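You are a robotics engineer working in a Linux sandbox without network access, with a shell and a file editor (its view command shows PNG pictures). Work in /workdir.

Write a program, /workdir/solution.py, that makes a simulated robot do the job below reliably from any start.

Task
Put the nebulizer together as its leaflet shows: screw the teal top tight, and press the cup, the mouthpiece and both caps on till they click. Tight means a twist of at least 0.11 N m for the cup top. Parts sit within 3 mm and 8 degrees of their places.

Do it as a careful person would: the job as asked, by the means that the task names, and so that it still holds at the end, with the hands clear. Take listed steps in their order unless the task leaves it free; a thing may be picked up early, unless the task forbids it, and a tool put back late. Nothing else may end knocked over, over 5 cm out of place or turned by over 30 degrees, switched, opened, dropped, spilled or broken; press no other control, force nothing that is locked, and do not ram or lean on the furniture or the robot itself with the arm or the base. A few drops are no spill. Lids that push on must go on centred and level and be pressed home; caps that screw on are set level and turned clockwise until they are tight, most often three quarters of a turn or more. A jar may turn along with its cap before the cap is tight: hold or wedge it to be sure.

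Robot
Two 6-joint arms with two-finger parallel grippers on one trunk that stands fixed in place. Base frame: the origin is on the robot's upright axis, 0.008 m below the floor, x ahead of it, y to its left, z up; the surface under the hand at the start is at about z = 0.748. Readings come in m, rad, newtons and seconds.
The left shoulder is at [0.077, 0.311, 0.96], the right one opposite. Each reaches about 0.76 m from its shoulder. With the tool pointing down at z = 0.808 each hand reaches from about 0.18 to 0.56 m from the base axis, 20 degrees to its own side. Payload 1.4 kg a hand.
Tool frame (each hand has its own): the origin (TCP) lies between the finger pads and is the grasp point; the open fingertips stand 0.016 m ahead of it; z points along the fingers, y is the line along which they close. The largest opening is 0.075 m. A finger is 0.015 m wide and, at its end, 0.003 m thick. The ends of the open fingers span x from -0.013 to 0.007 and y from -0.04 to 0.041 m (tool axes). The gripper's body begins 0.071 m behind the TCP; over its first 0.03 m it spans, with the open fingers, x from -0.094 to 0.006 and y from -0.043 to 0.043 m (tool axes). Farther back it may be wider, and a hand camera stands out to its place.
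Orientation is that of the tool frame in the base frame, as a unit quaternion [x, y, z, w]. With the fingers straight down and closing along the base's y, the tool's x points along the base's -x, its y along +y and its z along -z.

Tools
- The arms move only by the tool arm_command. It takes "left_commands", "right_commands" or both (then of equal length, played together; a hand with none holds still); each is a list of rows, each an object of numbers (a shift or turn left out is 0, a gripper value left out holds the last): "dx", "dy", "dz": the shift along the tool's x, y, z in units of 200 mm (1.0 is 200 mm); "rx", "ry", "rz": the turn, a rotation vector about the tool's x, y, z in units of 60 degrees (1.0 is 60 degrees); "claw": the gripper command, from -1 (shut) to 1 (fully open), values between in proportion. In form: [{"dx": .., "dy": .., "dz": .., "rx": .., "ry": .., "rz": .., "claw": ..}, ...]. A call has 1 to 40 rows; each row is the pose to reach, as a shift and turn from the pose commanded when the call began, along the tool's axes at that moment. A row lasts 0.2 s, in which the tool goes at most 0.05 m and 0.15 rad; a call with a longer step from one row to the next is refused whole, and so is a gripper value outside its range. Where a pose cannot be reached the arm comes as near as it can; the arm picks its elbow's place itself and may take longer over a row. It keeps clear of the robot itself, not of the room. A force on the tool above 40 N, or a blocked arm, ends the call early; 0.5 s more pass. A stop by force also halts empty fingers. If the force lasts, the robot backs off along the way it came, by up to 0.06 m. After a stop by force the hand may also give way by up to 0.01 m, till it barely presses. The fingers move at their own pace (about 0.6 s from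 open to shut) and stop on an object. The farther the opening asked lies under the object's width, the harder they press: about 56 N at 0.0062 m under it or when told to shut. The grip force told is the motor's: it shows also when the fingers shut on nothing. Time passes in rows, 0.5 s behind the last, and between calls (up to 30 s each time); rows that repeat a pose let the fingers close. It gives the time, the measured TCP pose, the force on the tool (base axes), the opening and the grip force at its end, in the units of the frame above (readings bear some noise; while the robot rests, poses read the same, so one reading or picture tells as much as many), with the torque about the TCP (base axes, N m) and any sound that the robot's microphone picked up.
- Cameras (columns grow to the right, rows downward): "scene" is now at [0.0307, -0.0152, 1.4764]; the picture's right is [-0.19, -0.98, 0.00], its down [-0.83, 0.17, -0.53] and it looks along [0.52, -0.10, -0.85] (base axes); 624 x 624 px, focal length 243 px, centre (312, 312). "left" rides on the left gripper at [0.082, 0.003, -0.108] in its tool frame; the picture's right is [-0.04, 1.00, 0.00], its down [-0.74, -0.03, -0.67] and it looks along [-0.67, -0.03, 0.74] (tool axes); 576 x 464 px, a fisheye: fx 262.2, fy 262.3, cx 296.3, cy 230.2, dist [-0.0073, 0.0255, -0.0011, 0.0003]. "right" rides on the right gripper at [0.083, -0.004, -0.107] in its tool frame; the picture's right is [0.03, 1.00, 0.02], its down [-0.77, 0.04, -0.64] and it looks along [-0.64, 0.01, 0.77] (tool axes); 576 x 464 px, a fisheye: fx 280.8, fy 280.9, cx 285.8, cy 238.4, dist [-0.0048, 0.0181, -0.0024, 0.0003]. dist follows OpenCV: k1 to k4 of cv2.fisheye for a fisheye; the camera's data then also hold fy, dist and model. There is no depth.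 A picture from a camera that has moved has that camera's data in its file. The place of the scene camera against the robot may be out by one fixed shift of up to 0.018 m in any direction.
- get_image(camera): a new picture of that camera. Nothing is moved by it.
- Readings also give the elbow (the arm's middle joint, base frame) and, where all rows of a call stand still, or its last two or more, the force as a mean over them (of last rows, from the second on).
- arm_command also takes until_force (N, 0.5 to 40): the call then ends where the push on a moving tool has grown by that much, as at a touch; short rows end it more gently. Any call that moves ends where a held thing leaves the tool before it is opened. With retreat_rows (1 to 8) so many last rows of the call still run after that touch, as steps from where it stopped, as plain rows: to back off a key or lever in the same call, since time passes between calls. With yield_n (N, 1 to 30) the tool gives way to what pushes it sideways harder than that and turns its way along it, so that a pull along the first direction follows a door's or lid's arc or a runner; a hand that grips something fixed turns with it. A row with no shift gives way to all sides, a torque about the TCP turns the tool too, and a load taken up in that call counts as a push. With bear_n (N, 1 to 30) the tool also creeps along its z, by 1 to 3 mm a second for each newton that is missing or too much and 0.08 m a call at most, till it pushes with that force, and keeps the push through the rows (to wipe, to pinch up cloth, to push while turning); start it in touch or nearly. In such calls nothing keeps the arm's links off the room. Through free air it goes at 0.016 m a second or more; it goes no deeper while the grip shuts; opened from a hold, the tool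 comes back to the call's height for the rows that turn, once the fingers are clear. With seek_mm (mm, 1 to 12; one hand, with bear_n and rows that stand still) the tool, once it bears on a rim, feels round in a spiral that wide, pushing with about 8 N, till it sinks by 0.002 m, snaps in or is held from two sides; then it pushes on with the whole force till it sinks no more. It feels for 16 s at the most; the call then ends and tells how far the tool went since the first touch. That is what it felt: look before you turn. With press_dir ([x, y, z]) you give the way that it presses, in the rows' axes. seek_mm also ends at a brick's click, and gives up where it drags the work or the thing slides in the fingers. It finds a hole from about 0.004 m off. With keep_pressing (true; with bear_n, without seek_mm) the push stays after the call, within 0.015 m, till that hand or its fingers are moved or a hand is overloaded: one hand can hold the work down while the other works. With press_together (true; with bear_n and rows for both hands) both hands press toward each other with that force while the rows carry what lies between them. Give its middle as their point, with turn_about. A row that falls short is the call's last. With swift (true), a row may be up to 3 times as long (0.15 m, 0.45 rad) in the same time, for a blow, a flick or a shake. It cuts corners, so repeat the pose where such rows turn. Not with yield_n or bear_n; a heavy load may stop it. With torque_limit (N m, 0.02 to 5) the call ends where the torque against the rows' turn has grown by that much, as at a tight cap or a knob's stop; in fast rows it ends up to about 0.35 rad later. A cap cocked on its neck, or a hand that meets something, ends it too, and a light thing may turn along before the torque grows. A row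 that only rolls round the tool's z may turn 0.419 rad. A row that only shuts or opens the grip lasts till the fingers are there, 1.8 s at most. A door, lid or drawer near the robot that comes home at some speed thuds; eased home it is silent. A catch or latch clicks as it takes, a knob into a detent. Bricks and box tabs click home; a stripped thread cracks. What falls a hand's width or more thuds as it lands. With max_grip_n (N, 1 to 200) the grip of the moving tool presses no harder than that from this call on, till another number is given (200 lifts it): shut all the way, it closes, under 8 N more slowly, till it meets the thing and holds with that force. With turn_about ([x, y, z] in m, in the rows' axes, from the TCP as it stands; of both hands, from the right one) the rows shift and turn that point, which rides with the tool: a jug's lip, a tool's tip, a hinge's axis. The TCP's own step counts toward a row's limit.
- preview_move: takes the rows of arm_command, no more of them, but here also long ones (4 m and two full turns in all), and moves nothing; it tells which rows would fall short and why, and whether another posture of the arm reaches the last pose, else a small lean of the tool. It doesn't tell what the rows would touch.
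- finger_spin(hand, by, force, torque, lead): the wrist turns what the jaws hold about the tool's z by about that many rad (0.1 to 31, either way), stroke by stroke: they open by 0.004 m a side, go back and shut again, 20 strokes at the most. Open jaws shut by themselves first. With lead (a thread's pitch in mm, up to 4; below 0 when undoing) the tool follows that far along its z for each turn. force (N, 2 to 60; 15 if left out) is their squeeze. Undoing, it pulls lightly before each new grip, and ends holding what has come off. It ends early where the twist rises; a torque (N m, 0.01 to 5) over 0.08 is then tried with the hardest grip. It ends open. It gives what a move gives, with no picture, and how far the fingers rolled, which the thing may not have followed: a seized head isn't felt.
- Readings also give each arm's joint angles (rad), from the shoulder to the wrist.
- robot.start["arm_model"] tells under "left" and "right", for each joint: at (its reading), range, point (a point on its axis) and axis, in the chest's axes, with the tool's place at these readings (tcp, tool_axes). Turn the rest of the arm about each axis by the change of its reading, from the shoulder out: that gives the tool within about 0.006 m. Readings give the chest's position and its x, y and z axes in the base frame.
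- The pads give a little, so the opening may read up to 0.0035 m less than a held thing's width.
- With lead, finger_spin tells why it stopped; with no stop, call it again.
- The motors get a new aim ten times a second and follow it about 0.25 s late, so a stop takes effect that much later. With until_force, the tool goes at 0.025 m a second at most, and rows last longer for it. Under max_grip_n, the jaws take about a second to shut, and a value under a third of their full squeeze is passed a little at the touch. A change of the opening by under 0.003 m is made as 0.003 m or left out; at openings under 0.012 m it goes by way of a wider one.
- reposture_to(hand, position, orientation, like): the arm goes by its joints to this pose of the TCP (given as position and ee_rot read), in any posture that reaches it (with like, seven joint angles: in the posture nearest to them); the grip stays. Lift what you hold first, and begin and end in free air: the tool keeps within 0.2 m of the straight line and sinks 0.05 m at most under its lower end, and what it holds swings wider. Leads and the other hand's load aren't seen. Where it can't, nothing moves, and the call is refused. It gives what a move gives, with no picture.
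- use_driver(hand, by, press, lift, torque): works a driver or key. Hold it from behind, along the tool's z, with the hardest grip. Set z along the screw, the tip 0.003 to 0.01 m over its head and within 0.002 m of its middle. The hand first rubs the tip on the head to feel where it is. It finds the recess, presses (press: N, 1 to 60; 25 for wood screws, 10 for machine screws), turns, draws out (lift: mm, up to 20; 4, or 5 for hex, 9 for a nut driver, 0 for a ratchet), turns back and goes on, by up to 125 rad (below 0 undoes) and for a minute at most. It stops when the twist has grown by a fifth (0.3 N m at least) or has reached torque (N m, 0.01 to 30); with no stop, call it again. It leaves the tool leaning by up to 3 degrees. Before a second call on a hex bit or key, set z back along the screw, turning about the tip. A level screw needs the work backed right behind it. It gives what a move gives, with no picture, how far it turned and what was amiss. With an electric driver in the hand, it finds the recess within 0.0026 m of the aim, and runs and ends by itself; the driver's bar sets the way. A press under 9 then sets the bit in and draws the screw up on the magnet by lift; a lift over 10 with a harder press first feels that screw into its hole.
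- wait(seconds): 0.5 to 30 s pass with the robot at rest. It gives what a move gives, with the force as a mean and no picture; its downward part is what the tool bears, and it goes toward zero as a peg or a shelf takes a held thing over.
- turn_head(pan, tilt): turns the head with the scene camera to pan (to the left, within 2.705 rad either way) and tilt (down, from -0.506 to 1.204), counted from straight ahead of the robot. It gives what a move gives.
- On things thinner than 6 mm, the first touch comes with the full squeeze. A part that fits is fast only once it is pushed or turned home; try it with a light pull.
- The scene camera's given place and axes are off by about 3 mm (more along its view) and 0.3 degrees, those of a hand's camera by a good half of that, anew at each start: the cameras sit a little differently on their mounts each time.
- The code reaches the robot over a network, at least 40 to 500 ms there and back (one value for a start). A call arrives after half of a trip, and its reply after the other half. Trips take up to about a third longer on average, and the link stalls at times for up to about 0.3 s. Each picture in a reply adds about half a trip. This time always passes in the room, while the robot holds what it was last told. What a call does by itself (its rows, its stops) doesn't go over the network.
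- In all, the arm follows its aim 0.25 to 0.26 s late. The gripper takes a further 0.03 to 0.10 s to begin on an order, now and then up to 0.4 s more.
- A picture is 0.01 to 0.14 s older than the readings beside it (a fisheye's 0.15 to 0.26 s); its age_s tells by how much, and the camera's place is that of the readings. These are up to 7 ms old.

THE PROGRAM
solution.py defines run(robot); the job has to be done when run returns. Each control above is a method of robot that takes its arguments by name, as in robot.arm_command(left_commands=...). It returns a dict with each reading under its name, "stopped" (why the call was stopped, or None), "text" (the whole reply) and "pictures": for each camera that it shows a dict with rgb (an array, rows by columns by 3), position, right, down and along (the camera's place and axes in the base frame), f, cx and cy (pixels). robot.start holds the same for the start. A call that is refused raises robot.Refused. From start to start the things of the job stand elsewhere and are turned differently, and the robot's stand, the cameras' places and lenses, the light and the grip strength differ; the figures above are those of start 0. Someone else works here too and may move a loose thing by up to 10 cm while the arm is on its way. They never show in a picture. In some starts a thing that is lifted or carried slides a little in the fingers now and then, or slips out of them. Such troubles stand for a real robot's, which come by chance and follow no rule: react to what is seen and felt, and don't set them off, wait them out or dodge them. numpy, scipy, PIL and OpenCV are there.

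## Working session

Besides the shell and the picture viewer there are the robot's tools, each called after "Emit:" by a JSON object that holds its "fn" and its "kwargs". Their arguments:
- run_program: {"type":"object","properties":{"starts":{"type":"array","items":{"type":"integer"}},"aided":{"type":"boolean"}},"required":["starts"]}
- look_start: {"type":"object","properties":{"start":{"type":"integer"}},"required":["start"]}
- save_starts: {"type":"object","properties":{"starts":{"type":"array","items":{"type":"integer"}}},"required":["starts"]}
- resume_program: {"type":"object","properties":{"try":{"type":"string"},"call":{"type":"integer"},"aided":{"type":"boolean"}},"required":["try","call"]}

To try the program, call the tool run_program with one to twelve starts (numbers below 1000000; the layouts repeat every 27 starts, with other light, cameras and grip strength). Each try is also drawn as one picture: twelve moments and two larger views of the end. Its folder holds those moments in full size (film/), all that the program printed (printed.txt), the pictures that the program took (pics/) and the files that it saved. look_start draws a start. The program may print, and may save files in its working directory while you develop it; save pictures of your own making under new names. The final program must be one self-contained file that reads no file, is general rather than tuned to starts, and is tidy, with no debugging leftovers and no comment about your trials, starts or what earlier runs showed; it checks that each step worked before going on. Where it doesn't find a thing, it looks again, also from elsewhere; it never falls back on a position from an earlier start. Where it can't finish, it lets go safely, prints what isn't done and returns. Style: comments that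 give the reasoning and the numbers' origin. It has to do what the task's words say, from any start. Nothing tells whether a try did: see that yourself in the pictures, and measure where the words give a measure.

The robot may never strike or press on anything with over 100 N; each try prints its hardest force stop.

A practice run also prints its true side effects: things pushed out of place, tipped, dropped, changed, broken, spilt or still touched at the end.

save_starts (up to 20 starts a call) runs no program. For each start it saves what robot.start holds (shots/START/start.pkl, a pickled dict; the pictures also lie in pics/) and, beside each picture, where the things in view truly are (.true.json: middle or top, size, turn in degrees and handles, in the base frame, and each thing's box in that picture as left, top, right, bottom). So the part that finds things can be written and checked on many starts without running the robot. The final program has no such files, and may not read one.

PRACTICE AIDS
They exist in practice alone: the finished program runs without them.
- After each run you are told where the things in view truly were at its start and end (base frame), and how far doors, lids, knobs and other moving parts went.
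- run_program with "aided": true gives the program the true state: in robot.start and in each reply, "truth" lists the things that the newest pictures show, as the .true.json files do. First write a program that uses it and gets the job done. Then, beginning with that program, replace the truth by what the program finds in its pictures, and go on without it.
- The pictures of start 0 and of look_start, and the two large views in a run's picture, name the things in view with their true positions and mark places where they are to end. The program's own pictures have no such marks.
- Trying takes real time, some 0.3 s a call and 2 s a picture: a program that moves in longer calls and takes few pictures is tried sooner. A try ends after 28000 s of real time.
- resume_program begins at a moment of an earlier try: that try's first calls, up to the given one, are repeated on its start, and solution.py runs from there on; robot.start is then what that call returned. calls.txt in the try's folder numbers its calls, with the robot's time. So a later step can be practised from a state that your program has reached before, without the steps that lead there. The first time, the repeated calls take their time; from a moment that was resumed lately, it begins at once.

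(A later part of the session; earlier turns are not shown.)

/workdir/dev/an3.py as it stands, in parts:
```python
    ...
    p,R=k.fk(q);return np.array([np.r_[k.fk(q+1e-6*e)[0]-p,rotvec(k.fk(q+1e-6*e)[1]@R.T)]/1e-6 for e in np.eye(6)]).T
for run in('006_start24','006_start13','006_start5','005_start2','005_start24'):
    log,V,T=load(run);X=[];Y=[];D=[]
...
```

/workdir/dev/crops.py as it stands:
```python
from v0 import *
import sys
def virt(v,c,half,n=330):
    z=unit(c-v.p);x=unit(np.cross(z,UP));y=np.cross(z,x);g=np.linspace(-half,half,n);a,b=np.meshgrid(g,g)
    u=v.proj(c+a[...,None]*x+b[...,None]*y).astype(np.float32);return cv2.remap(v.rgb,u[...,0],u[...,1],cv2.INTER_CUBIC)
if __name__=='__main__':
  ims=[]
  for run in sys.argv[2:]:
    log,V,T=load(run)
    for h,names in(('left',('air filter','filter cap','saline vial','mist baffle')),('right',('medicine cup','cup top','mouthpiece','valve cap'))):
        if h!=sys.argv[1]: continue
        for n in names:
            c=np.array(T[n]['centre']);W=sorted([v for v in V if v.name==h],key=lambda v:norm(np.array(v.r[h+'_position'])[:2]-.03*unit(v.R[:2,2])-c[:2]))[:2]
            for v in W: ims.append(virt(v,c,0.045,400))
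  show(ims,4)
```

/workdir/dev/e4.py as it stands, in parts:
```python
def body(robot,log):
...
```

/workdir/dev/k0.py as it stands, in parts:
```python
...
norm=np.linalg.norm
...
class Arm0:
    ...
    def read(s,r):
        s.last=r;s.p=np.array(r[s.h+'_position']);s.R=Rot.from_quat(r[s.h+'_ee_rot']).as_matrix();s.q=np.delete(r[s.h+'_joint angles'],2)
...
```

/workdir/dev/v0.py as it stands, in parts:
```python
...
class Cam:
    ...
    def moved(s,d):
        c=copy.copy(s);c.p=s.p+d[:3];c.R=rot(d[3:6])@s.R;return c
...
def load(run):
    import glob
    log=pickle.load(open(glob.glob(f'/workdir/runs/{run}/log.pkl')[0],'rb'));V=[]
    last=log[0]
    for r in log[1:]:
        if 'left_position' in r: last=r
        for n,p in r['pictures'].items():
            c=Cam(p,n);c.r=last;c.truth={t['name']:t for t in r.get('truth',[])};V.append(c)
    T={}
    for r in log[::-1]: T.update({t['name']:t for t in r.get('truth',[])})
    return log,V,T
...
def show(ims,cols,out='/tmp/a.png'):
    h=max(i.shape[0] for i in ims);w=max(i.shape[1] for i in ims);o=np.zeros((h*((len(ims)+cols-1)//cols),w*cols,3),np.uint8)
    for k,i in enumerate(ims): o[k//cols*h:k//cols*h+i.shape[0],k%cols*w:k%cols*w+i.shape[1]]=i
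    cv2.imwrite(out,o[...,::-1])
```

View /tmp/a.png

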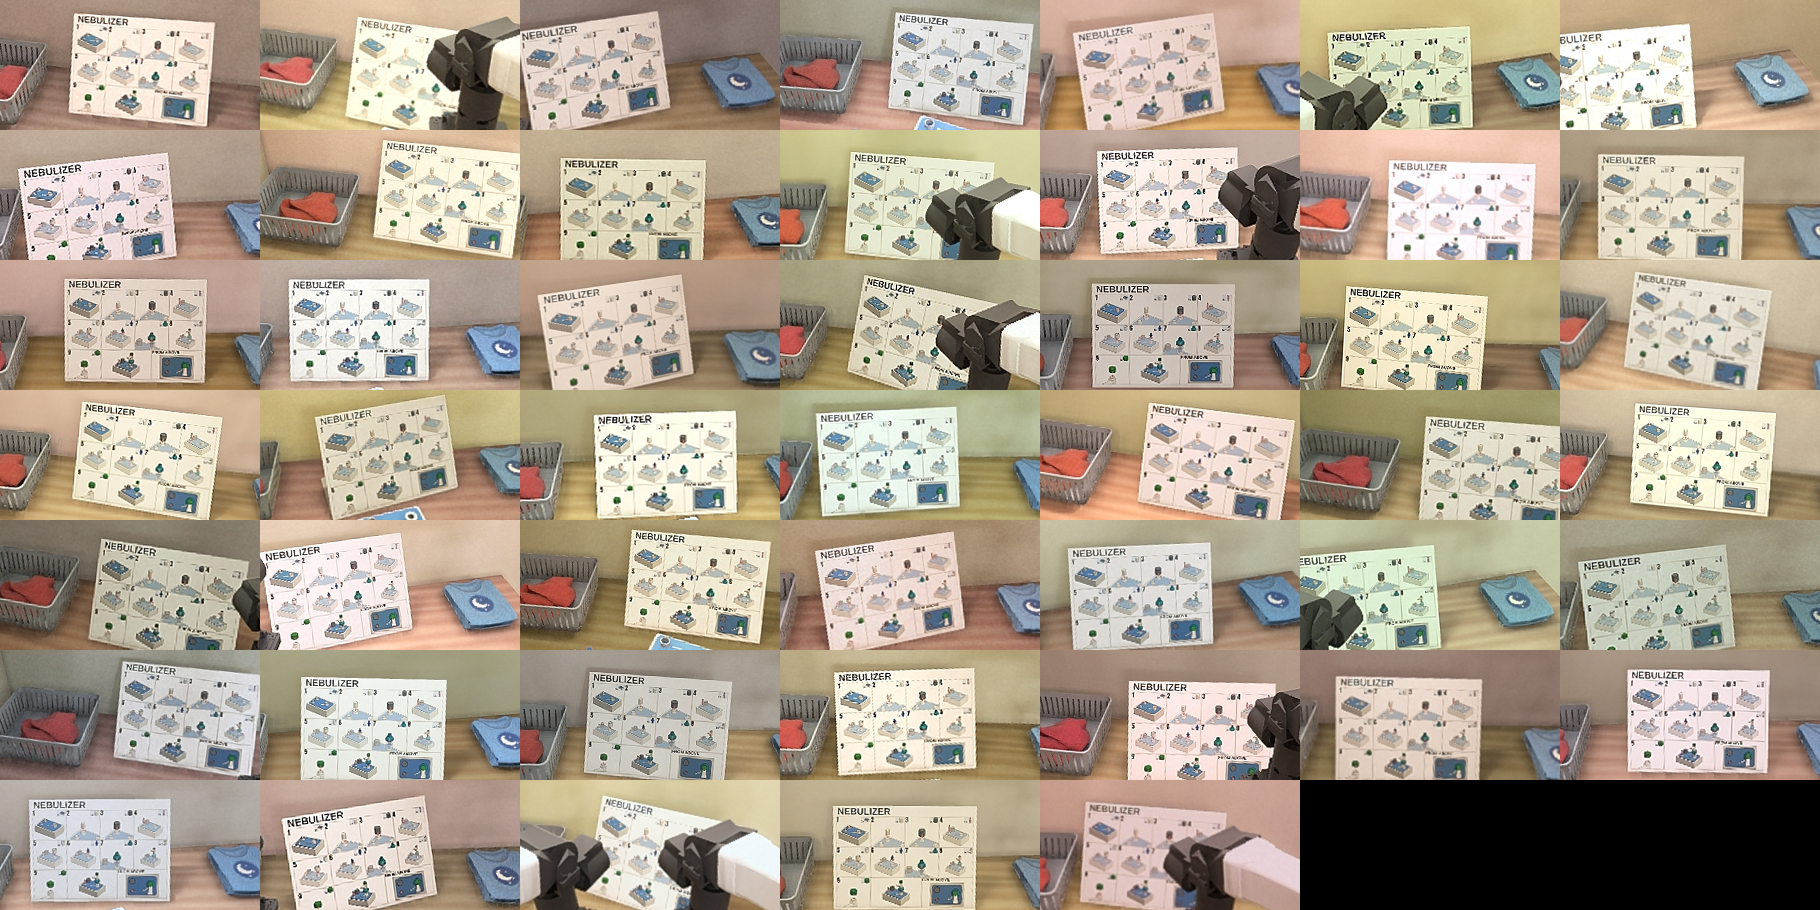

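```bash
mkdir -p /workdir/src; cd /workdir/src; cat > a_base.py <<'E'
"""Assemble the nebulizer.

The arms are soft and read their own pose some millimetres and degrees wrong,
so everything is measured by fitting the outlines of known solids to edges in
the pictures. The compressor serves as the target that calibrates both arms.
One hand carries a part, the other watches from the side while it is lined up.

Lengths are in metres unless a table says mm; poses are 4 x 4 matrices.
"""
import itertools

import cv2
import numpy as np
from numpy.linalg import inv, norm
from scipy.spatial import ConvexHull
from scipy.spatial.transform import Rotation

MM = 0.001
DEG = np.pi / 180
UP = np.array([0.0, 0.0, 1.0])


class Trouble(Exception):
    """A step did not work out; the text says why."""


# ------------------------------------------------------------------ geometry

def unit(v):
    return v / (norm(v, axis=-1, keepdims=True) + 1e-15)


def frame(axes, origin=(0, 0, 0)):
    pose = np.eye(4)
    pose[:3, :3], pose[:3, 3] = axes, origin
    return pose


def shift(x=0.0, y=0.0, z=0.0):
    return np.array([[1, 0, 0, x], [0, 1, 0, y], [0, 0, 1, z], [0, 0, 0, 1.0]])


def rx(angle):
    c, s = np.cos(angle), np.sin(angle)
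    return np.array([[1, 0, 0, 0], [0, c, -s, 0], [0, s, c, 0], [0, 0, 0, 1]])


def ry(angle):
    c, s = np.cos(angle), np.sin(angle)
    return np.array([[c, 0, s, 0], [0, 1, 0, 0], [-s, 0, c, 0], [0, 0, 0, 1]])


def rz(angle):
    c, s = np.cos(angle), np.sin(angle)
    return np.array([[c, -s, 0, 0], [s, c, 0, 0], [0, 0, 1, 0], [0, 0, 0, 1]])


def motion(six):
    """The pose for a shift and a rotation vector."""
    return frame(cv2.Rodrigues(np.array(six[3:], float))[0], six[:3])


def twist(pose):
    """The shift and rotation vector of a pose."""
    return np.r_[pose[:3, 3], Rotation.from_matrix(pose[:3, :3]).as_rotvec()]


def carry(pose, points):
    return points @ pose[:3, :3].T + pose[:3, 3]


def blend(start, end, share):
    """The pose that share of the straight way from start to end."""
    return start @ motion(share * twist(inv(start) @ end))


def attitude(heading, pitch):
    """Tool pointing down, then raised by pitch toward the heading."""
    return rz(heading) @ ry(np.pi - pitch)


def bearing(v):
    return np.arctan2(v[1], v[0])


def wrap(angle):
    return (angle + np.pi) % (2 * np.pi) - np.pi


def angle_between(a, b):
    return np.arccos(np.clip(unit(a) @ unit(b), -1, 1))


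class Link:
    """A pose on a parent link. A fit may move it; give holds the standard
    deviations (mm, then degrees) of that move along and about its own axes."""

    def __init__(self, local, parent=None, give=(0,) * 6):
        self.prior, self.parent = local, parent
        self.give = np.array(give) * np.repeat([MM, DEG], 3)
        self.moved = np.zeros(6)

    @property
    def local(self):
        return self.prior @ motion(self.moved * self.give) if self.moved.any() else self.prior

    @property
    def pose(self):
        return self.local if self.parent is None else self.parent.pose @ self.local

    def hangs_on(self, link):
        return self is link or (self.parent is not None and self.parent.hangs_on(link))


# -------------------------------------------------------------------- solids

class Hulls:
    """A body made of convex pieces, for sight lines and clearances."""

    def __init__(self, clouds):
        planes = [np.unique(ConvexHull(c).equations.round(6), axis=0) for c in clouds]
        most = max(map(len, planes))
        self.planes = np.array([np.resize(p, (most, 4)) for p in planes], np.float32).transpose(1, 0, 2)
        self.pieces = clouds
        self.corners = np.vstack(clouds)
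        self.low, self.high = self.corners.min(0), self.corners.max(0)
        self.middle = (self.low + self.high) / 2
        self.radius = norm(self.corners - self.middle, axis=1).max()

    def sides(self, points):
        """How far the points lie outside of each plane: plane x piece x point."""
        return self.planes[..., :3] @ points.T.astype(np.float32) + self.planes[..., 3:]

    def gap(self, points, most):
        """The clearance to the nearest of the points, counted up to most."""
        near = points[((points > self.low - most) & (points < self.high + most)).all(1)]
        return min(most, float(self.sides(near).max(0).min())) if len(near) else most

    def hides(self, points, eye, swell):
        """Which sight lines from the eye to the points cross the swollen body."""
        at_point, at_eye = self.sides(points) - swell, self.sides(eye[None]) - swell
        fall = at_point - at_eye
        crossing = at_point / np.where(fall == 0, -1e-9, fall)
        enter = np.where(fall > 0, crossing, 0).max(0)
        leave = np.where(fall > 0, 1, crossing).min(0)
        return (np.maximum(enter, 0) < np.minimum(leave, 1)).any(0)


class Solid(Hulls):
    """A body of lofts: rings of points that run from its foot over its top."""

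    SPACING = 3 * MM

    def __init__(self, *lofts):
        edges, clouds, skin = [], [], []
        for rings in lofts:
            ahead = np.roll(rings, -1, 1)
            normal = unit(np.cross(ahead[1:] - rings[:-1], rings[1:] - ahead[:-1]))
            rise = np.diff(rings, axis=0)
            for i in range(1, len(rise)):
                edges.append(np.stack([(rings[i] + ahead[i]) / 2, ahead[i] - rings[i],
                                       normal[i - 1], normal[i]], 1))
            for i, step in enumerate(rise):
                count = int(norm(step, axis=1).max() / self.SPACING + 0.99)
                rows = [rings[i] + step * (k + 0.5) / count for k in range(count)]
                skin += rows + [rings[i + 1]]
                height = -step.mean(0) @ normal[0].mean(0)
                if height > 0.1 * MM:
                    clouds.append(np.vstack(rings[i:i + 2]))
                    edges += [np.stack([row, step / count, np.roll(normal[i], 1, 0), normal[i]], 1)
                              for row in rows]
        super().__init__(clouds)
        edges = np.vstack(edges)
        bend = (edges[:, 2] * edges[:, 3]).sum(1)
        self.points, self.along, self.face_a, self.face_b = edges[bend < 0.9999].transpose(1, 0, 2)
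        self.sharp = bend[bend < 0.9999] < np.cos(50 * DEG)
        skin = np.vstack(skin)
        self.skin = skin[np.unique((skin / self.SPACING).round(), axis=0, return_index=True)[1]]

    def outline(self, eye):
        """The edge samples seen from the eye, and which of them are rims
        against a background and not just creases."""
        to_eye = eye - self.points
        front_a, front_b = (to_eye * self.face_a).sum(1) > 0, (to_eye * self.face_b).sum(1) > 0
        rim = front_a != front_b
        seen = np.flatnonzero(rim | (self.sharp & front_a))
        seen = seen[~self.hides(self.points[seen], eye, -0.05 * MM)]
        return seen, rim[seen]


def turned(profile, x=0.0, y=0.0):
    """The loft of a (radius, height) profile about an upright axis."""
    angles = np.arange(32) * np.pi / 16
    return np.array([np.c_[x + r * np.cos(angles), y + r * np.sin(angles), np.full(32, z)]
                     for r, z in [(0, profile[0][1])] + list(profile)])


def slab(half_x, half_y, corner, profile):
    """The loft of a rounded rectangle with an (inset, height) profile."""
    centres, outward = [], []
    signs = np.array([(1, 1), (-1, 1), (-1, -1), (1, -1), (1, 1)])
    for k in range(4):
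        angles = (k + np.r_[np.linspace(0, 1, 6), np.ones(14)]) * np.pi / 2
        outward.append(np.c_[np.cos(angles), np.sin(angles)])
        centres.append(np.r_[[signs[k]] * 5, np.linspace(signs[k], signs[k + 1], 16)[:-1]])
    centres, outward = np.vstack(centres) * [half_x - corner, half_y - corner], np.vstack(outward)
    rings = [np.c_[centres + outward * (corner - inset), np.full(len(centres), z)] for inset, z in profile]
    return np.array([rings[0] * UP] + rings + [rings[-1] * UP])


def spout(sections):
    """The loft along +y of ellipses (y, height, half width, half thickness)."""
    angles = np.arange(32) * np.pi / 16
    closed = [sections[0][:2] + (0, 0)] + list(sections) + [sections[-1][:2] + (0, 0)]
    return np.array([np.c_[a * np.sin(angles), np.full(32, y), z + b * np.cos(angles)]
                     for y, z, a, b in closed])


def box(xs, ys, zs):
    return np.array(list(itertools.product(xs, ys, zs)), float)
E
cat > c_vision.py <<'E'


# ------------------------------------------------------------------ pictures

def sample(image, pixels):
    """Bilinear samples of an image; zero outside of it."""
    flat = np.asarray(pixels, np.float32).reshape(len(pixels), -1, 2)
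    return cv2.remap(image, flat, None, cv2.INTER_LINEAR).reshape(pixels.shape[:-1] + image.shape[2:])


class Thing:
    """A solid at a place."""

    def __init__(self, name, solid, link):
        self.name, self.solid, self.link = name, solid, link

    @property
    def pose(self):
        return self.link.pose

    @property
    def middle(self):
        return carry(self.pose, self.solid.middle)


class View:
    """A picture with its lens and the link of its camera."""

    def __init__(self, picture):
        self.rgb = picture["rgb"]
        self.lab = cv2.GaussianBlur(cv2.cvtColor(self.rgb.astype(np.float32) / 255, cv2.COLOR_RGB2Lab), (0, 0), 0.6)
        axes = Rotation.from_matrix(np.array([picture[k] for k in ("right", "down", "along")]).T)
        self.told = frame(axes.as_matrix(), picture["position"])
        self.link = Link(self.told)
        self.focal = np.array([picture["f"], picture.get("fy", picture["f"])])
        self.centre = np.array([picture["cx"], picture["cy"]])
        self.dist = picture["dist"] if picture.get("model") == "fisheye" else None
        self.blockers = []
        self.free = np.zeros(self.rgb.shape[:2], np.float32)
        self.free[4:-4, 4:-4] = 1
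        if self.dist is not None:
            rows, columns = np.indices(self.free.shape)
            # The fisheye's image circle ends a little over 1.05 focal lengths out.
            self.free *= np.hypot(columns - self.centre[0], rows - self.centre[1]) < 1.0 * self.focal[0]

    def stretch(self, angle):
        return np.polyval(np.r_[self.dist[::-1], 1], angle * angle)

    def project(self, points):
        local = carry(inv(self.link.pose), points)
        if self.dist is None:
            return local[..., :2] / np.maximum(local[..., 2:], MM) * self.focal + self.centre
        aside = np.hypot(local[..., 0], local[..., 1]) + 1e-12
        angle = np.arctan2(aside, local[..., 2])
        return local[..., :2] * (angle * self.stretch(angle) / aside)[..., None] * self.focal + self.centre

    def on_level(self, pixels, height):
        """Where the rays through the pixels meet a level plane."""
        flat = (pixels - self.centre) / self.focal
        rays = np.c_[flat, np.ones(len(flat))]
        if self.dist is not None:
            angle = bent = norm(flat, axis=1)
            for _ in range(8):
                angle = bent / self.stretch(angle)
            rays = np.c_[unit(flat) * np.sin(angle)[:, None], np.cos(angle)]
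        pose = self.link.pose
        rays = rays @ pose[:3, :3].T
        return pose[:3, 3] + rays * (height - pose[2, 3]) / np.minimum(rays[:, 2:], -1e-3)

    def shows(self, points):
        return sample(self.free, self.project(points)) > 0.99


class Outline:
    """What a view should show of a thing's edges, and what it does show there."""

    STEP = 0.25     # px between samples across an edge
    HALF = 3.0      # the Lab contrast that counts as half an edge: a few times the grain

    def __init__(self, view, thing, others=()):
        self.view, self.thing = view, thing
        pose, eye = thing.pose, view.link.pose[:3, 3]
        index, rim = thing.solid.outline(carry(inv(pose), eye))
        points = carry(pose, thing.solid.points[index])
        seen = view.shows(points)
        sight = unit(points - eye)
        for other, swell in [(o, 0.3 * MM) for o in others if o.name != thing.name] + view.blockers:
            behind = seen & (norm(np.cross(sight, other.middle - eye), axis=1) < other.solid.radius + swell)
            if behind.any():
                back = inv(other.pose)
                seen[behind] = ~other.solid.hides(carry(back, points[behind]), carry(back, eye), swell)
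        along = thing.solid.along[index] @ pose[:3, :3].T
        pixel = norm(points - eye, axis=1, keepdims=True) / view.focal[0]
        across = np.cross(sight, along) / pixel
        # Samples under 3 px apart tell less than one measurement each.
        weight = np.minimum(norm(across, axis=1) / 3, 1) * np.where(rim, 1, 0.4)
        outward = (thing.solid.face_a + thing.solid.face_b)[index] @ pose[:3, :3].T
        across = unit(across) * np.where((across * outward).sum(1, keepdims=True) < 0, -1, 1)
        self.share = weight[seen].sum() / (weight.sum() + 1e-9)
        self.index, self.rim, self.weight, self.points = index[seen], rim[seen], weight[seen], points[seen]
        self.slope = (across / pixel)[seen]
        self.pixels = view.project(self.points)
        self.across = view.project((points + across * pixel)[seen]) - self.pixels
        self.along = unit(view.project((points + along / 10)[seen]) - self.pixels)

    def colours(self, offsets):
        """Lab colours at these distances (px) outside of each sample."""
        line = self.pixels[:, None] + self.across[:, None] * np.asarray(offsets)[:, None]
        return sum(sample(self.view.lab, line + k * self.along[:, None]) for k in (-1.2, 0, 1.2)) / 3

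    def edges(self, reach):
        """Offsets up to reach px, and for each sample the strength (0 to 1)
        of the edge that peaks at each offset."""
        count = int(reach / self.STEP)
        offsets = np.arange(-count - 4, count + 5) * self.STEP
        colours = self.colours(offsets)
        contrast = norm(colours[:, 6:] - colours[:, :-6], axis=2)
        contrast = cv2.GaussianBlur(contrast, (7, 1), 1.5, borderType=cv2.BORDER_REPLICATE)
        inner = contrast[:, 1:-1]
        peak = (inner >= contrast[:, :-2]) & (inner > contrast[:, 2:])
        # Sharpening leaves a weak echo beside a strong edge.
        peak &= inner > 0.4 * cv2.dilate(contrast, np.ones((1, 21)))[:, 1:-1]
        return offsets[4:-4], peak * inner ** 2 / (inner ** 2 + self.HALF ** 2) * (0.7 + 0.3 * inner / (inner + 15))

    def nearest(self, reach):
        """The offset and the strength of the likeliest edge at each sample."""
        offsets, strength = self.edges(reach)
        strength = strength * np.exp(-(offsets / reach) ** 2 * 2)
        return offsets[strength.argmax(1)], strength.max(1)

    def support(self):
        """How well edges back the outline: about 0.1 on a bare top, 0.6 on the thing."""
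        return float(self.nearest(2.0)[1] @ self.weight / self.weight.sum()) if self.weight.sum() > 2 else 0.0

    def jacobian(self, links):
        """The px that each sample moves across its edge per unit of each link's give."""
        blocks = []
        for link in links:
            sign = self.thing.link.hangs_on(link) - self.view.link.hangs_on(link)
            pose = link.pose
            lever = np.cross(self.points - pose[:3, 3], self.slope)
            blocks.append(sign * np.c_[self.slope @ pose[:3, :3], lever @ pose[:3, :3]] * link.give)
        return np.hstack(blocks)


def outlines(views, things, others):
    found = (Outline(view, thing, others) for view in views for thing in things)
    return [outline for outline in found if len(outline.points) > 2]


def snap(link, views, things, others, reach=12):
    """Move a link to where the things' outlines meet the most edges. Trying
    many moves at once avoids being caught by the nearest wrong edge."""
    lines = outlines(views, things, others)
    if not lines:
        return
    jacobian = np.vstack([line.jacobian([link]) for line in lines]) / Outline.STEP
    strength = np.vstack([line.edges(reach)[1] * line.weight[:, None] for line in lines]).astype(np.float32)
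    strength = np.pad(strength, ((0, 0), (12, 12)))
    rows, last = np.arange(len(strength)), strength.shape[1] - 1
    draws = np.random.default_rng(0)
    moves = np.zeros((1, 6))
    for spread, blur in ((1.3, 1.5), (0.4, 1.0), (0.15, 0.7), (0.06, 0.7)):
        bell = np.exp(-0.5 * (np.arange(-11, 12) * Outline.STEP / blur) ** 2)
        field = np.max([np.roll(strength, k - 11, 1) * b for k, b in enumerate(bell)], 0)
        moves = np.r_[moves, np.resize(moves, (1000, 6)) + spread * draws.normal(size=(1000, 6)) * (link.give > 0)]
        columns = np.clip(moves @ jacobian.T + last / 2 + 0.5, 0, last).astype(int)
        score = field[rows, columns].sum(1) - 0.5 * ((moves + link.moved) ** 2).sum(1)
        moves = moves[np.argsort(-score)[:12]]
    link.moved = link.moved + moves[0]


def refine(links, views, things, others, reaches=(3.0, 2.0, 1.5)):
    """Least squares of the links on the nearest edges. Returns what the edges
    alone tell about the links, as an information matrix in units of give."""
    size = 6 * len(links)
    for reach in reaches:
        information, pull = np.zeros((size, size)), -np.concatenate([link.moved for link in links])
        for line in outlines(views, things, others):
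            offset, strength = line.nearest(reach)
            jacobian = line.jacobian(links)
            weighted = jacobian.T * (line.weight * strength)
            information += weighted @ jacobian
            pull += weighted @ offset
        step = np.linalg.solve(information + np.eye(size), pull)
        for link, part in zip(links, step.reshape(-1, 6)):
            link.moved = link.moved + part
    return information
E
cd ../dev; python - <<'E'
from v0 import *
from crops import virt
import json
ims=[]
for run in ('005_start24','005_start2'):
    log,V,T=load(run);c=np.array(T['nebulizer compressor']['centre'])
    W=sorted([v for v in V if v.name!='scene'],key=lambda v:norm(v.p-c))
    for v in W[0:12:4]: ims.append(virt(v,c,0.13,600))
show(ims,3)
for s in range(0,20):
    st=pickle.load(open(f'../shots/{s}/start.pkl','rb'))
    for h in('left','right'):
        v=Cam(st['pictures'][h]);r,cc=np.indices(v.rgb.shape[:2]);d=np.hypot(cc-v.c[0],r-v.c[1]);print(round(d[v.rgb.max(2)>60].max()/v.f[0],3),end=' ')
E
```

```text
1.157 1.143 1.172 1.162 1.196 1.221 1.267 1.195 1.19 1.23 1.223 1.139 1.141 1.193 1.214 1.192 1.163 1.198 1.189 1.192 1.212 1.13 1.19 1.157 1.213 1.106 1.232 1.191 1.181 1.189 1.181 1.213 1.222 1.188 1.171 1.182 1.148 1.13 1.175 1.17 
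```

View /tmp/a.png

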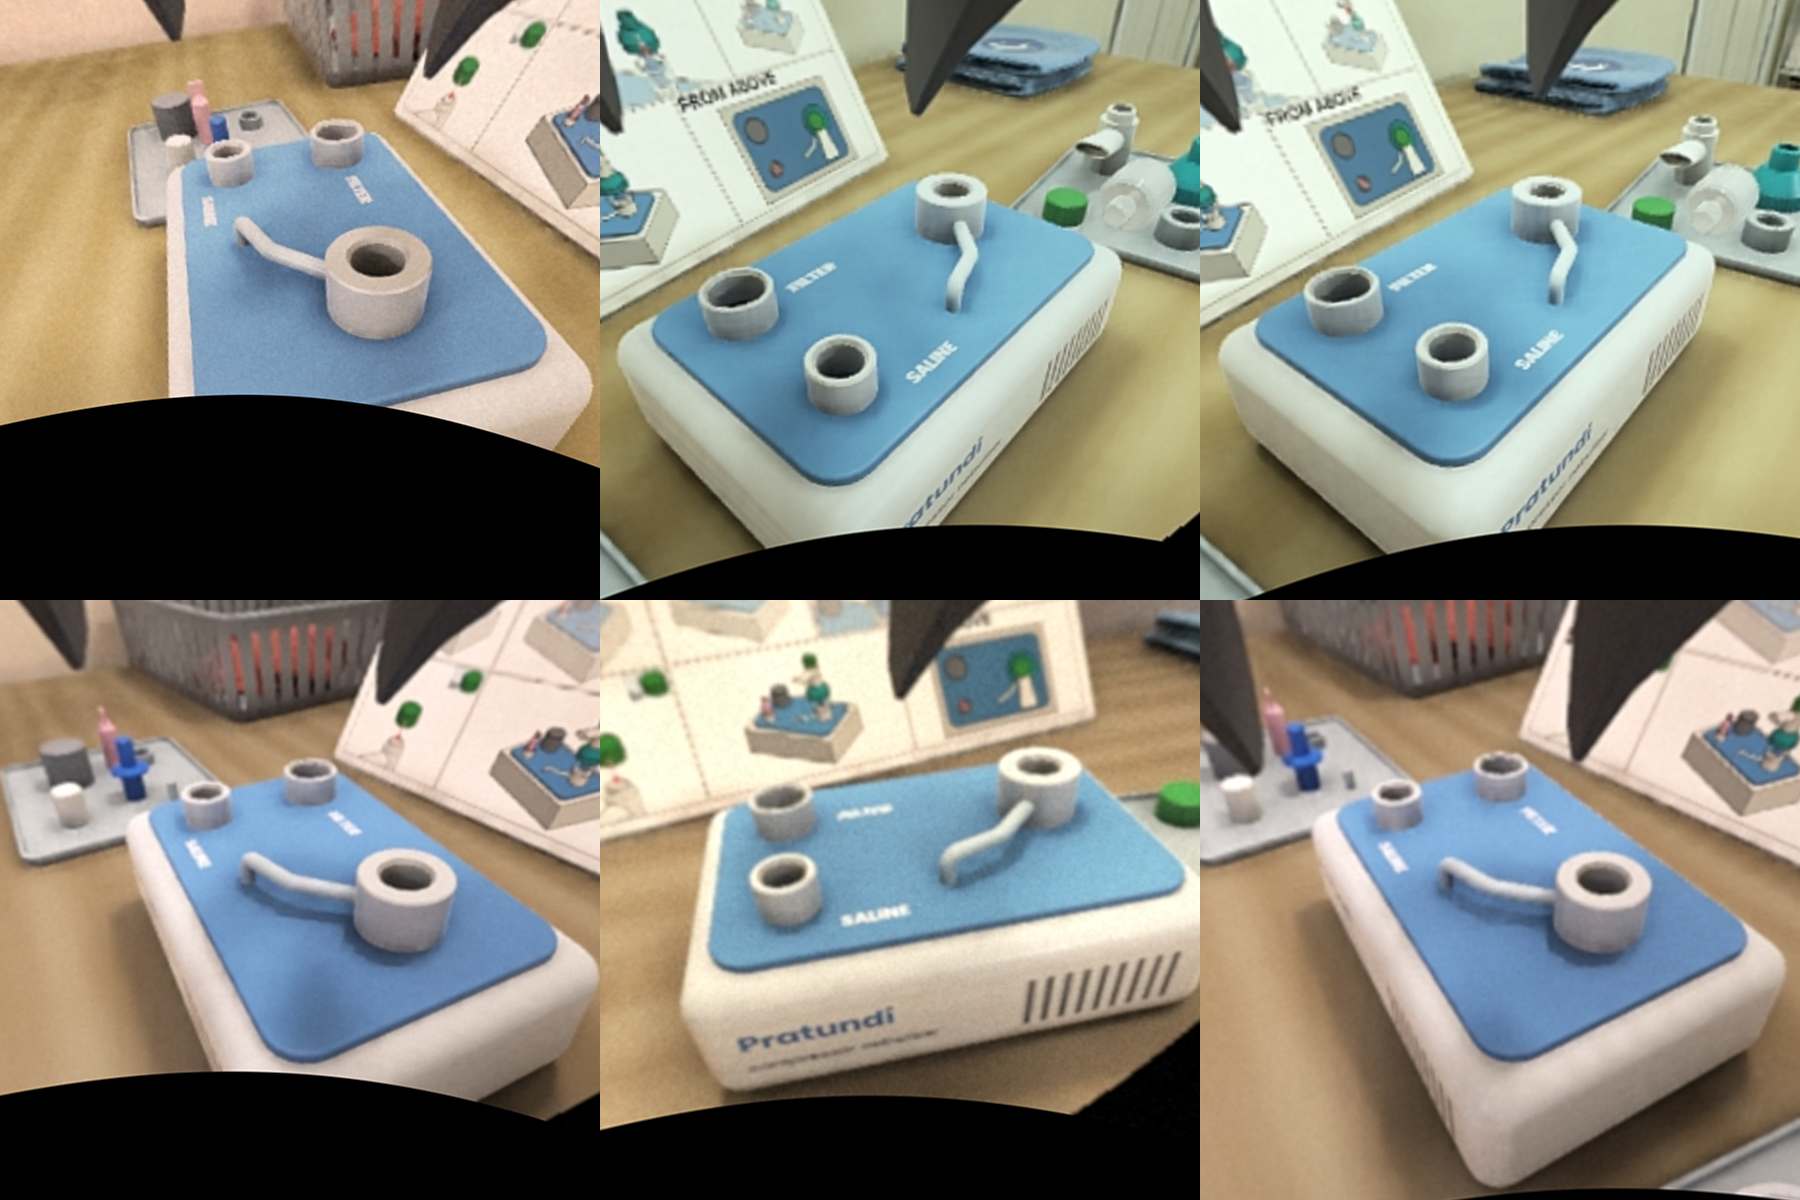

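```bash
cd /workdir/src; python - <<'E'
s=open('c_vision.py').read()
s=s.replace("a little over 1.05 focal","at least 1.1 focal").replace("< 1.0 * self.focal[0]","< 1.07 * self.focal[0]")
open('c_vision.py','w').write(s)
E
cd ../dev; cat > S.py <<'E'
# loads the source parts into one namespace, plus drawing helpers
import glob as _g, pickle, time, sys, json
for _f in sorted(_g.glob('/workdir/src/[a-y]_*.py')): exec(compile(open(_f).read(),_f,'exec'))
np.set_printoptions(precision=2,suppress=True,linewidth=220)
def show(ims,cols,out='/tmp/a.png'):
    h=max(i.shape[0] for i in ims);w=max(i.shape[1] for i in ims);o=np.zeros((h*((len(ims)+cols-1)//cols),w*cols,3),np.uint8)
    for k,i in enumerate(ims): o[k//cols*h:k//cols*h+i.shape[0],k%cols*w:k%cols*w+i.shape[1]]=i
    cv2.imwrite(out,o[...,::-1])
def readpose(r,h): return frame(Rotation.from_quat(r[h+'_ee_rot']).as_matrix(),r[h+'_position'])
def loadv(run):
    log=pickle.load(open(f'/workdir/runs/{run}/log.pkl','rb'));V=[];last=log[0]
    for r in log[1:]:
        if 'left_position' in r: last=r
        for n,p in r['pictures'].items():
            c=View(p);c.name=n;c.r=last;c.truth={t['name']:t for t in r.get('truth',[])};V.append(c)
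    T={}
    for r in log[::-1]: T.update({t['name']:t for t in r.get('truth',[])})
    return V,T
def zoom(v,pix,c,half,k,cols=None,text=None):
    c=np.array(c,float);n=int(2*half*k);sg=-1 if v.dist is not None else 1
    M=np.array([[sg*k,0,n/2-sg*k*c[0]],[0,sg*k,n/2-sg*k*c[1]]]);im=cv2.warpAffine(v.rgb,M,(n,n),flags=cv2.INTER_CUBIC)
    for j,P in enumerate(pix):
        for x,y in P@M[:,:2].T+M[:,2]:
            if 0<x<n-1 and 0<y<n-1: im[int(y):int(y)+2,int(x):int(x)+2]=[(255,0,0),(255,255,0),(255,0,255),(0,255,0),(0,255,255)][j%5]
    if text: cv2.putText(im,text,(3,14),0,.45,(0,0,0),3);cv2.putText(im,text,(3,14),0,.45,(255,255,0),1)
    return im
def zoomon(v,lines,n=400,text=None,on=None):
    P=np.vstack([l.pixels for l in lines]) if on is None else on;c=(P.min(0)+P.max(0))/2;half=np.ptp(P,axis=0).max()/2*1.15+6
    return cv2.resize(zoom(v,[l.pixels for l in lines],c,half,n/2/half,text=text),(n,n))
E
cat > g1.py <<'E'
from S import *
ims=[]
for s,h in((0,'left'),(3,'right'),(8,'left')):
    st=pickle.load(open(f'../shots/{s}/start.pkl','rb'));v=View(st['pictures'][h]);T=readpose(st,h);w=st[h+'_gripper_width']/2*1e3
    P=[]
    for sg in(1,-1):
        poly=np.array([(7,0,-50),(7,0,16),(-4,0,16),(-45,0,-22),(-94,0,-38),(-94,0,-50),(7,0,-50),(7,30,-50),(7,3,16)],float);poly[:,1]=sg*(poly[:,1]+w)
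        P.append(np.vstack([np.linspace(a,b,20) for a,b in zip(poly,poly[1:])])*MM)
    pix=[v.project(carry(T,p)) for p in P]
    ims+=[zoom(v,pix,p[19]+[0,50],100,3) for p in pix]
show(ims,3)
E
python g1.py
```

```text
(no output)
```

View /tmp/a.png

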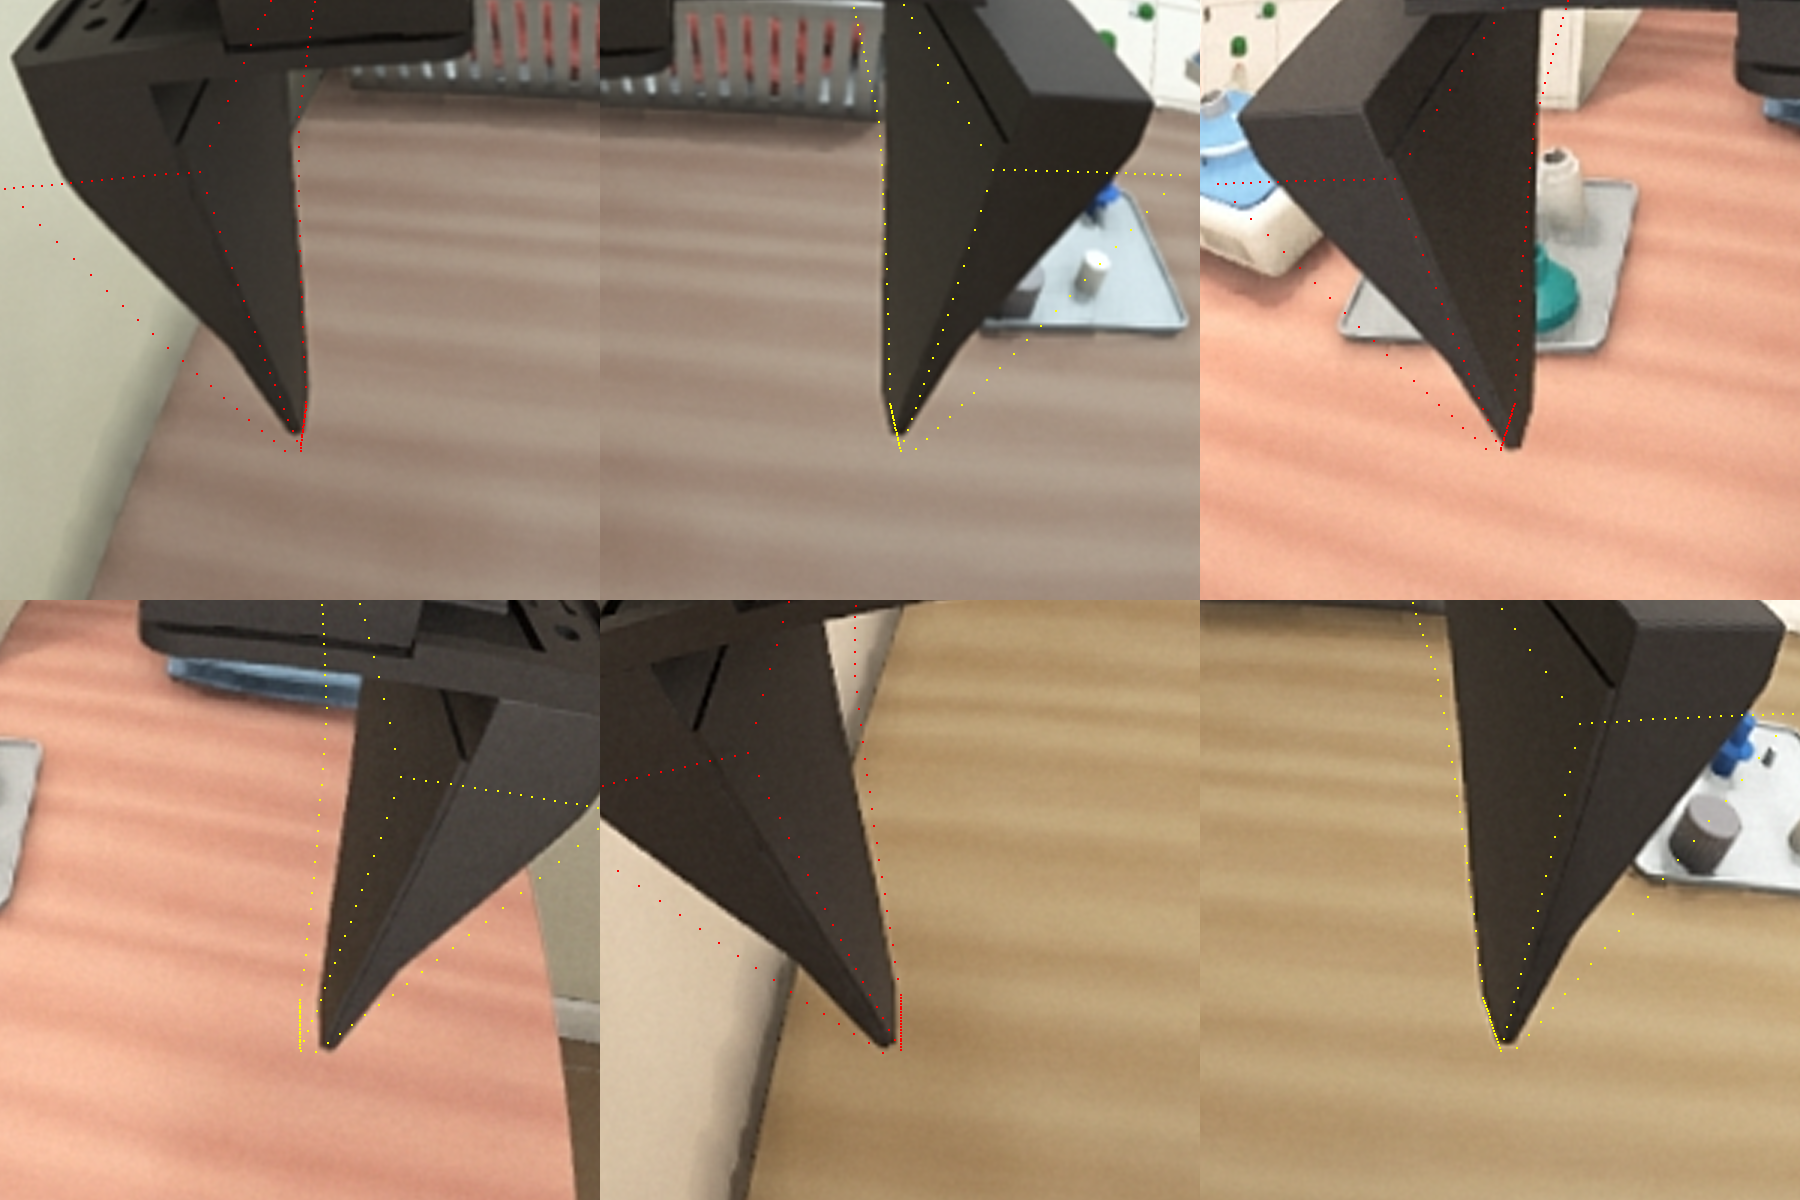

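```bash
cd /workdir/dev; cat >> S.py <<'E'
def shapefit(build,p,p0,sig,items,reach):
    """one Gauss-Newton step on shape parameters; items have views, things, links, key"""
    n=len(p);H=np.diag(1/sig**2);G=-(p-p0)/sig**2;cache={}
    for it in items:
        k=it['key']
        if k not in cache:
            b=build(p,k);D=[build(p+1e-4*e,k) for e in np.eye(n)]
            cache[k]=b,{m:np.array([(d[m].points-b[m].points)/1e-4 if d[m].points.shape==b[m].points.shape else 0*b[m].points for d in D]) for m in b}
        b,D=cache[k]
        for t in it['things']:
            if t.name in b: t.solid=b[t.name]
        oth=it.get('others',it['things'])
        refine(it['links'],it['views'],it['things'],oth,(reach,))
        m=6*len(it['links']);A=np.zeros((m+n,m+n));g=np.zeros(m+n);A[:m,:m]=np.eye(m);g[:m]=-np.concatenate([l.moved for l in it['links']])
        for l in outlines(it['views'],it['things'],oth):
            o,s=l.nearest(reach);Js=np.einsum('pij,ij->ip',D[l.thing.name][:,l.index],l.slope) if l.thing.name in D else np.zeros((len(o),n))
            J=np.c_[l.jacobian(it['links']),Js];W=J.T*(l.weight*s);A+=W@J;g+=W@o
        K=A[m:,:m]@inv(A[:m,:m]);H=H+A[m:,m:]-K@A[:m,m:];G=G+g[m:]-K@g[:m];it['K']=K
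    d=np.linalg.solve(H,G)
    for it in items:
        for l,x in zip(it['links'],(it['K'].T@d).reshape(-1,6)): l.moved=l.moved-x
    return p+d,np.sqrt(np.diag(inv(H)))
E
cat > g2.py <<'E'
from S import *
# z, front, back, thick front, thick back
p0=np.array([[-50,7,-80,19,19],[-22,7,-45,9,9],[-10,7,-30,5,5],[11,6,-9,2.5,2.5],[15.5,4,-2,2,2]],float)+0.013
def finger(p,sg):
    R=[]
    for z,f,b,t,u in p.reshape(-1,5): R.append(np.array([(f,0,z),(f,sg*t,z),(b,sg*u,z),(b,0,z)])[::sg])
    return Solid(np.array([np.tile(R[0].mean(0),(4,1))]+R+[np.tile(R[-1].mean(0),(4,1))])*MM)
build=lambda p,k:{'a':finger(p,1),'b':finger(p,-1)}
B=build(p0,0);items=[]
body=Hulls([box((-96,8),(-70,70),(-80,-46))*MM])
def mk(v,T,w,links,par=None):
    root=par or Link(T);v.blockers=[(Thing('body',body,root),0)]
    return dict(views=[v],things=[Thing(n,B[n],Link(shift(y=sg*w/2),root)) for n,sg in(('a',1),('b',-1))],links=links,key=0)
for s in range(47):
  st=pickle.load(open(f'../shots/{s}/start.pkl','rb'))
  for h in('left','right'):
    v=View(st['pictures'][h]);T=readpose(st,h);v.link=Link(v.told,give=(2,2,3,.2,.2,.2));it=mk(v,T,st[h+'_gripper_width'],[v.link]);items.append(it)
    snap(v.link,[v],it['things'],it['things'],16)
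n0=len(items)
for run in('006_start24','006_start13','006_start5'):
    V,_=loadv(run)
    for v in V:
        if v.name=='scene': continue
        o='left' if v.name=='right' else 'right';T=readpose(v.r,o)
        if norm(T[:3,3]-v.told[:3,3])<0.3 and v.shows(T[None,:3,3])[0]:
            root=Link(T,give=(15,15,15,3,3,3));it=mk(v,T,v.r[o+'_gripper_width'],[root],root);items.append(it)
            for k in range(3): snap(root,[v],it['things'],it['things'],45)
p=p0.ravel().copy();sig=np.tile([1.5,2,4,2,3],5)*1.;sig[0]=.01;sig[20]=.3
for reach in(6,5,4,3,3,2,2,2):
    p,sd=shapefit(build,p,p0.ravel(),sig,items[:n0],reach)
print(p.reshape(-1,5));print(sd.reshape(-1,5))
M=np.array([it['links'][0].moved*it['links'][0].give/np.repeat([MM,DEG],3) for it in items[:n0]]);print(M.mean(0),M.std(0),abs(M).max(0))
sup=[np.mean([l.support() for l in outlines(it['views'],it['things'],it['things'])]) for it in items[:n0]];print(np.sort(sup)[:10],np.median(sup))
sel=[items[i] for i in np.argsort(sup)[[0,1,40]]]+items[n0:n0+9];B=build(p,0)
for it in items[n0:]:
    for t in it['things']: t.solid=B[t.name]
    refine(it['links'],it['views'],it['things'],it['things'],(6,4,3,2))
show([zoomon(it['views'][0],outlines(it['views'],it['things'],it['things']),480) for it in sel],4)
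E
time python g2.py
```

```text
[[-49.99   3.79 -79.99  17.53  19.01]
 [-18.21   3.35 -43.95  10.72   9.01]
 [ -0.93   1.62 -40.     3.83   5.01]
 [ 15.62   4.71 -18.84   1.15   2.51]
 [ 14.01   2.9    4.41   1.45   0.76]]
[[0.01 0.53 4.   0.44 3.  ]
 [0.63 0.38 3.12 0.25 3.  ]
 [0.49 0.39 0.68 0.16 3.  ]
 [0.29 0.27 0.84 0.11 3.  ]
 [0.23 1.51 0.32 1.85 2.46]]
[ 0.63  0.43 -0.41 -0.01  0.02 -0.  ] [1.08 0.97 2.03 0.02 0.03 0.02] [3.46 2.67 5.14 0.06 0.12 0.07]
[0.05 0.05 0.05 0.06 0.06 0.06 0.06 0.06 0.06 0.06] 0.09165528921288593
real	0m7.441s
user	0m8.991s
sys	0m1.085s
```

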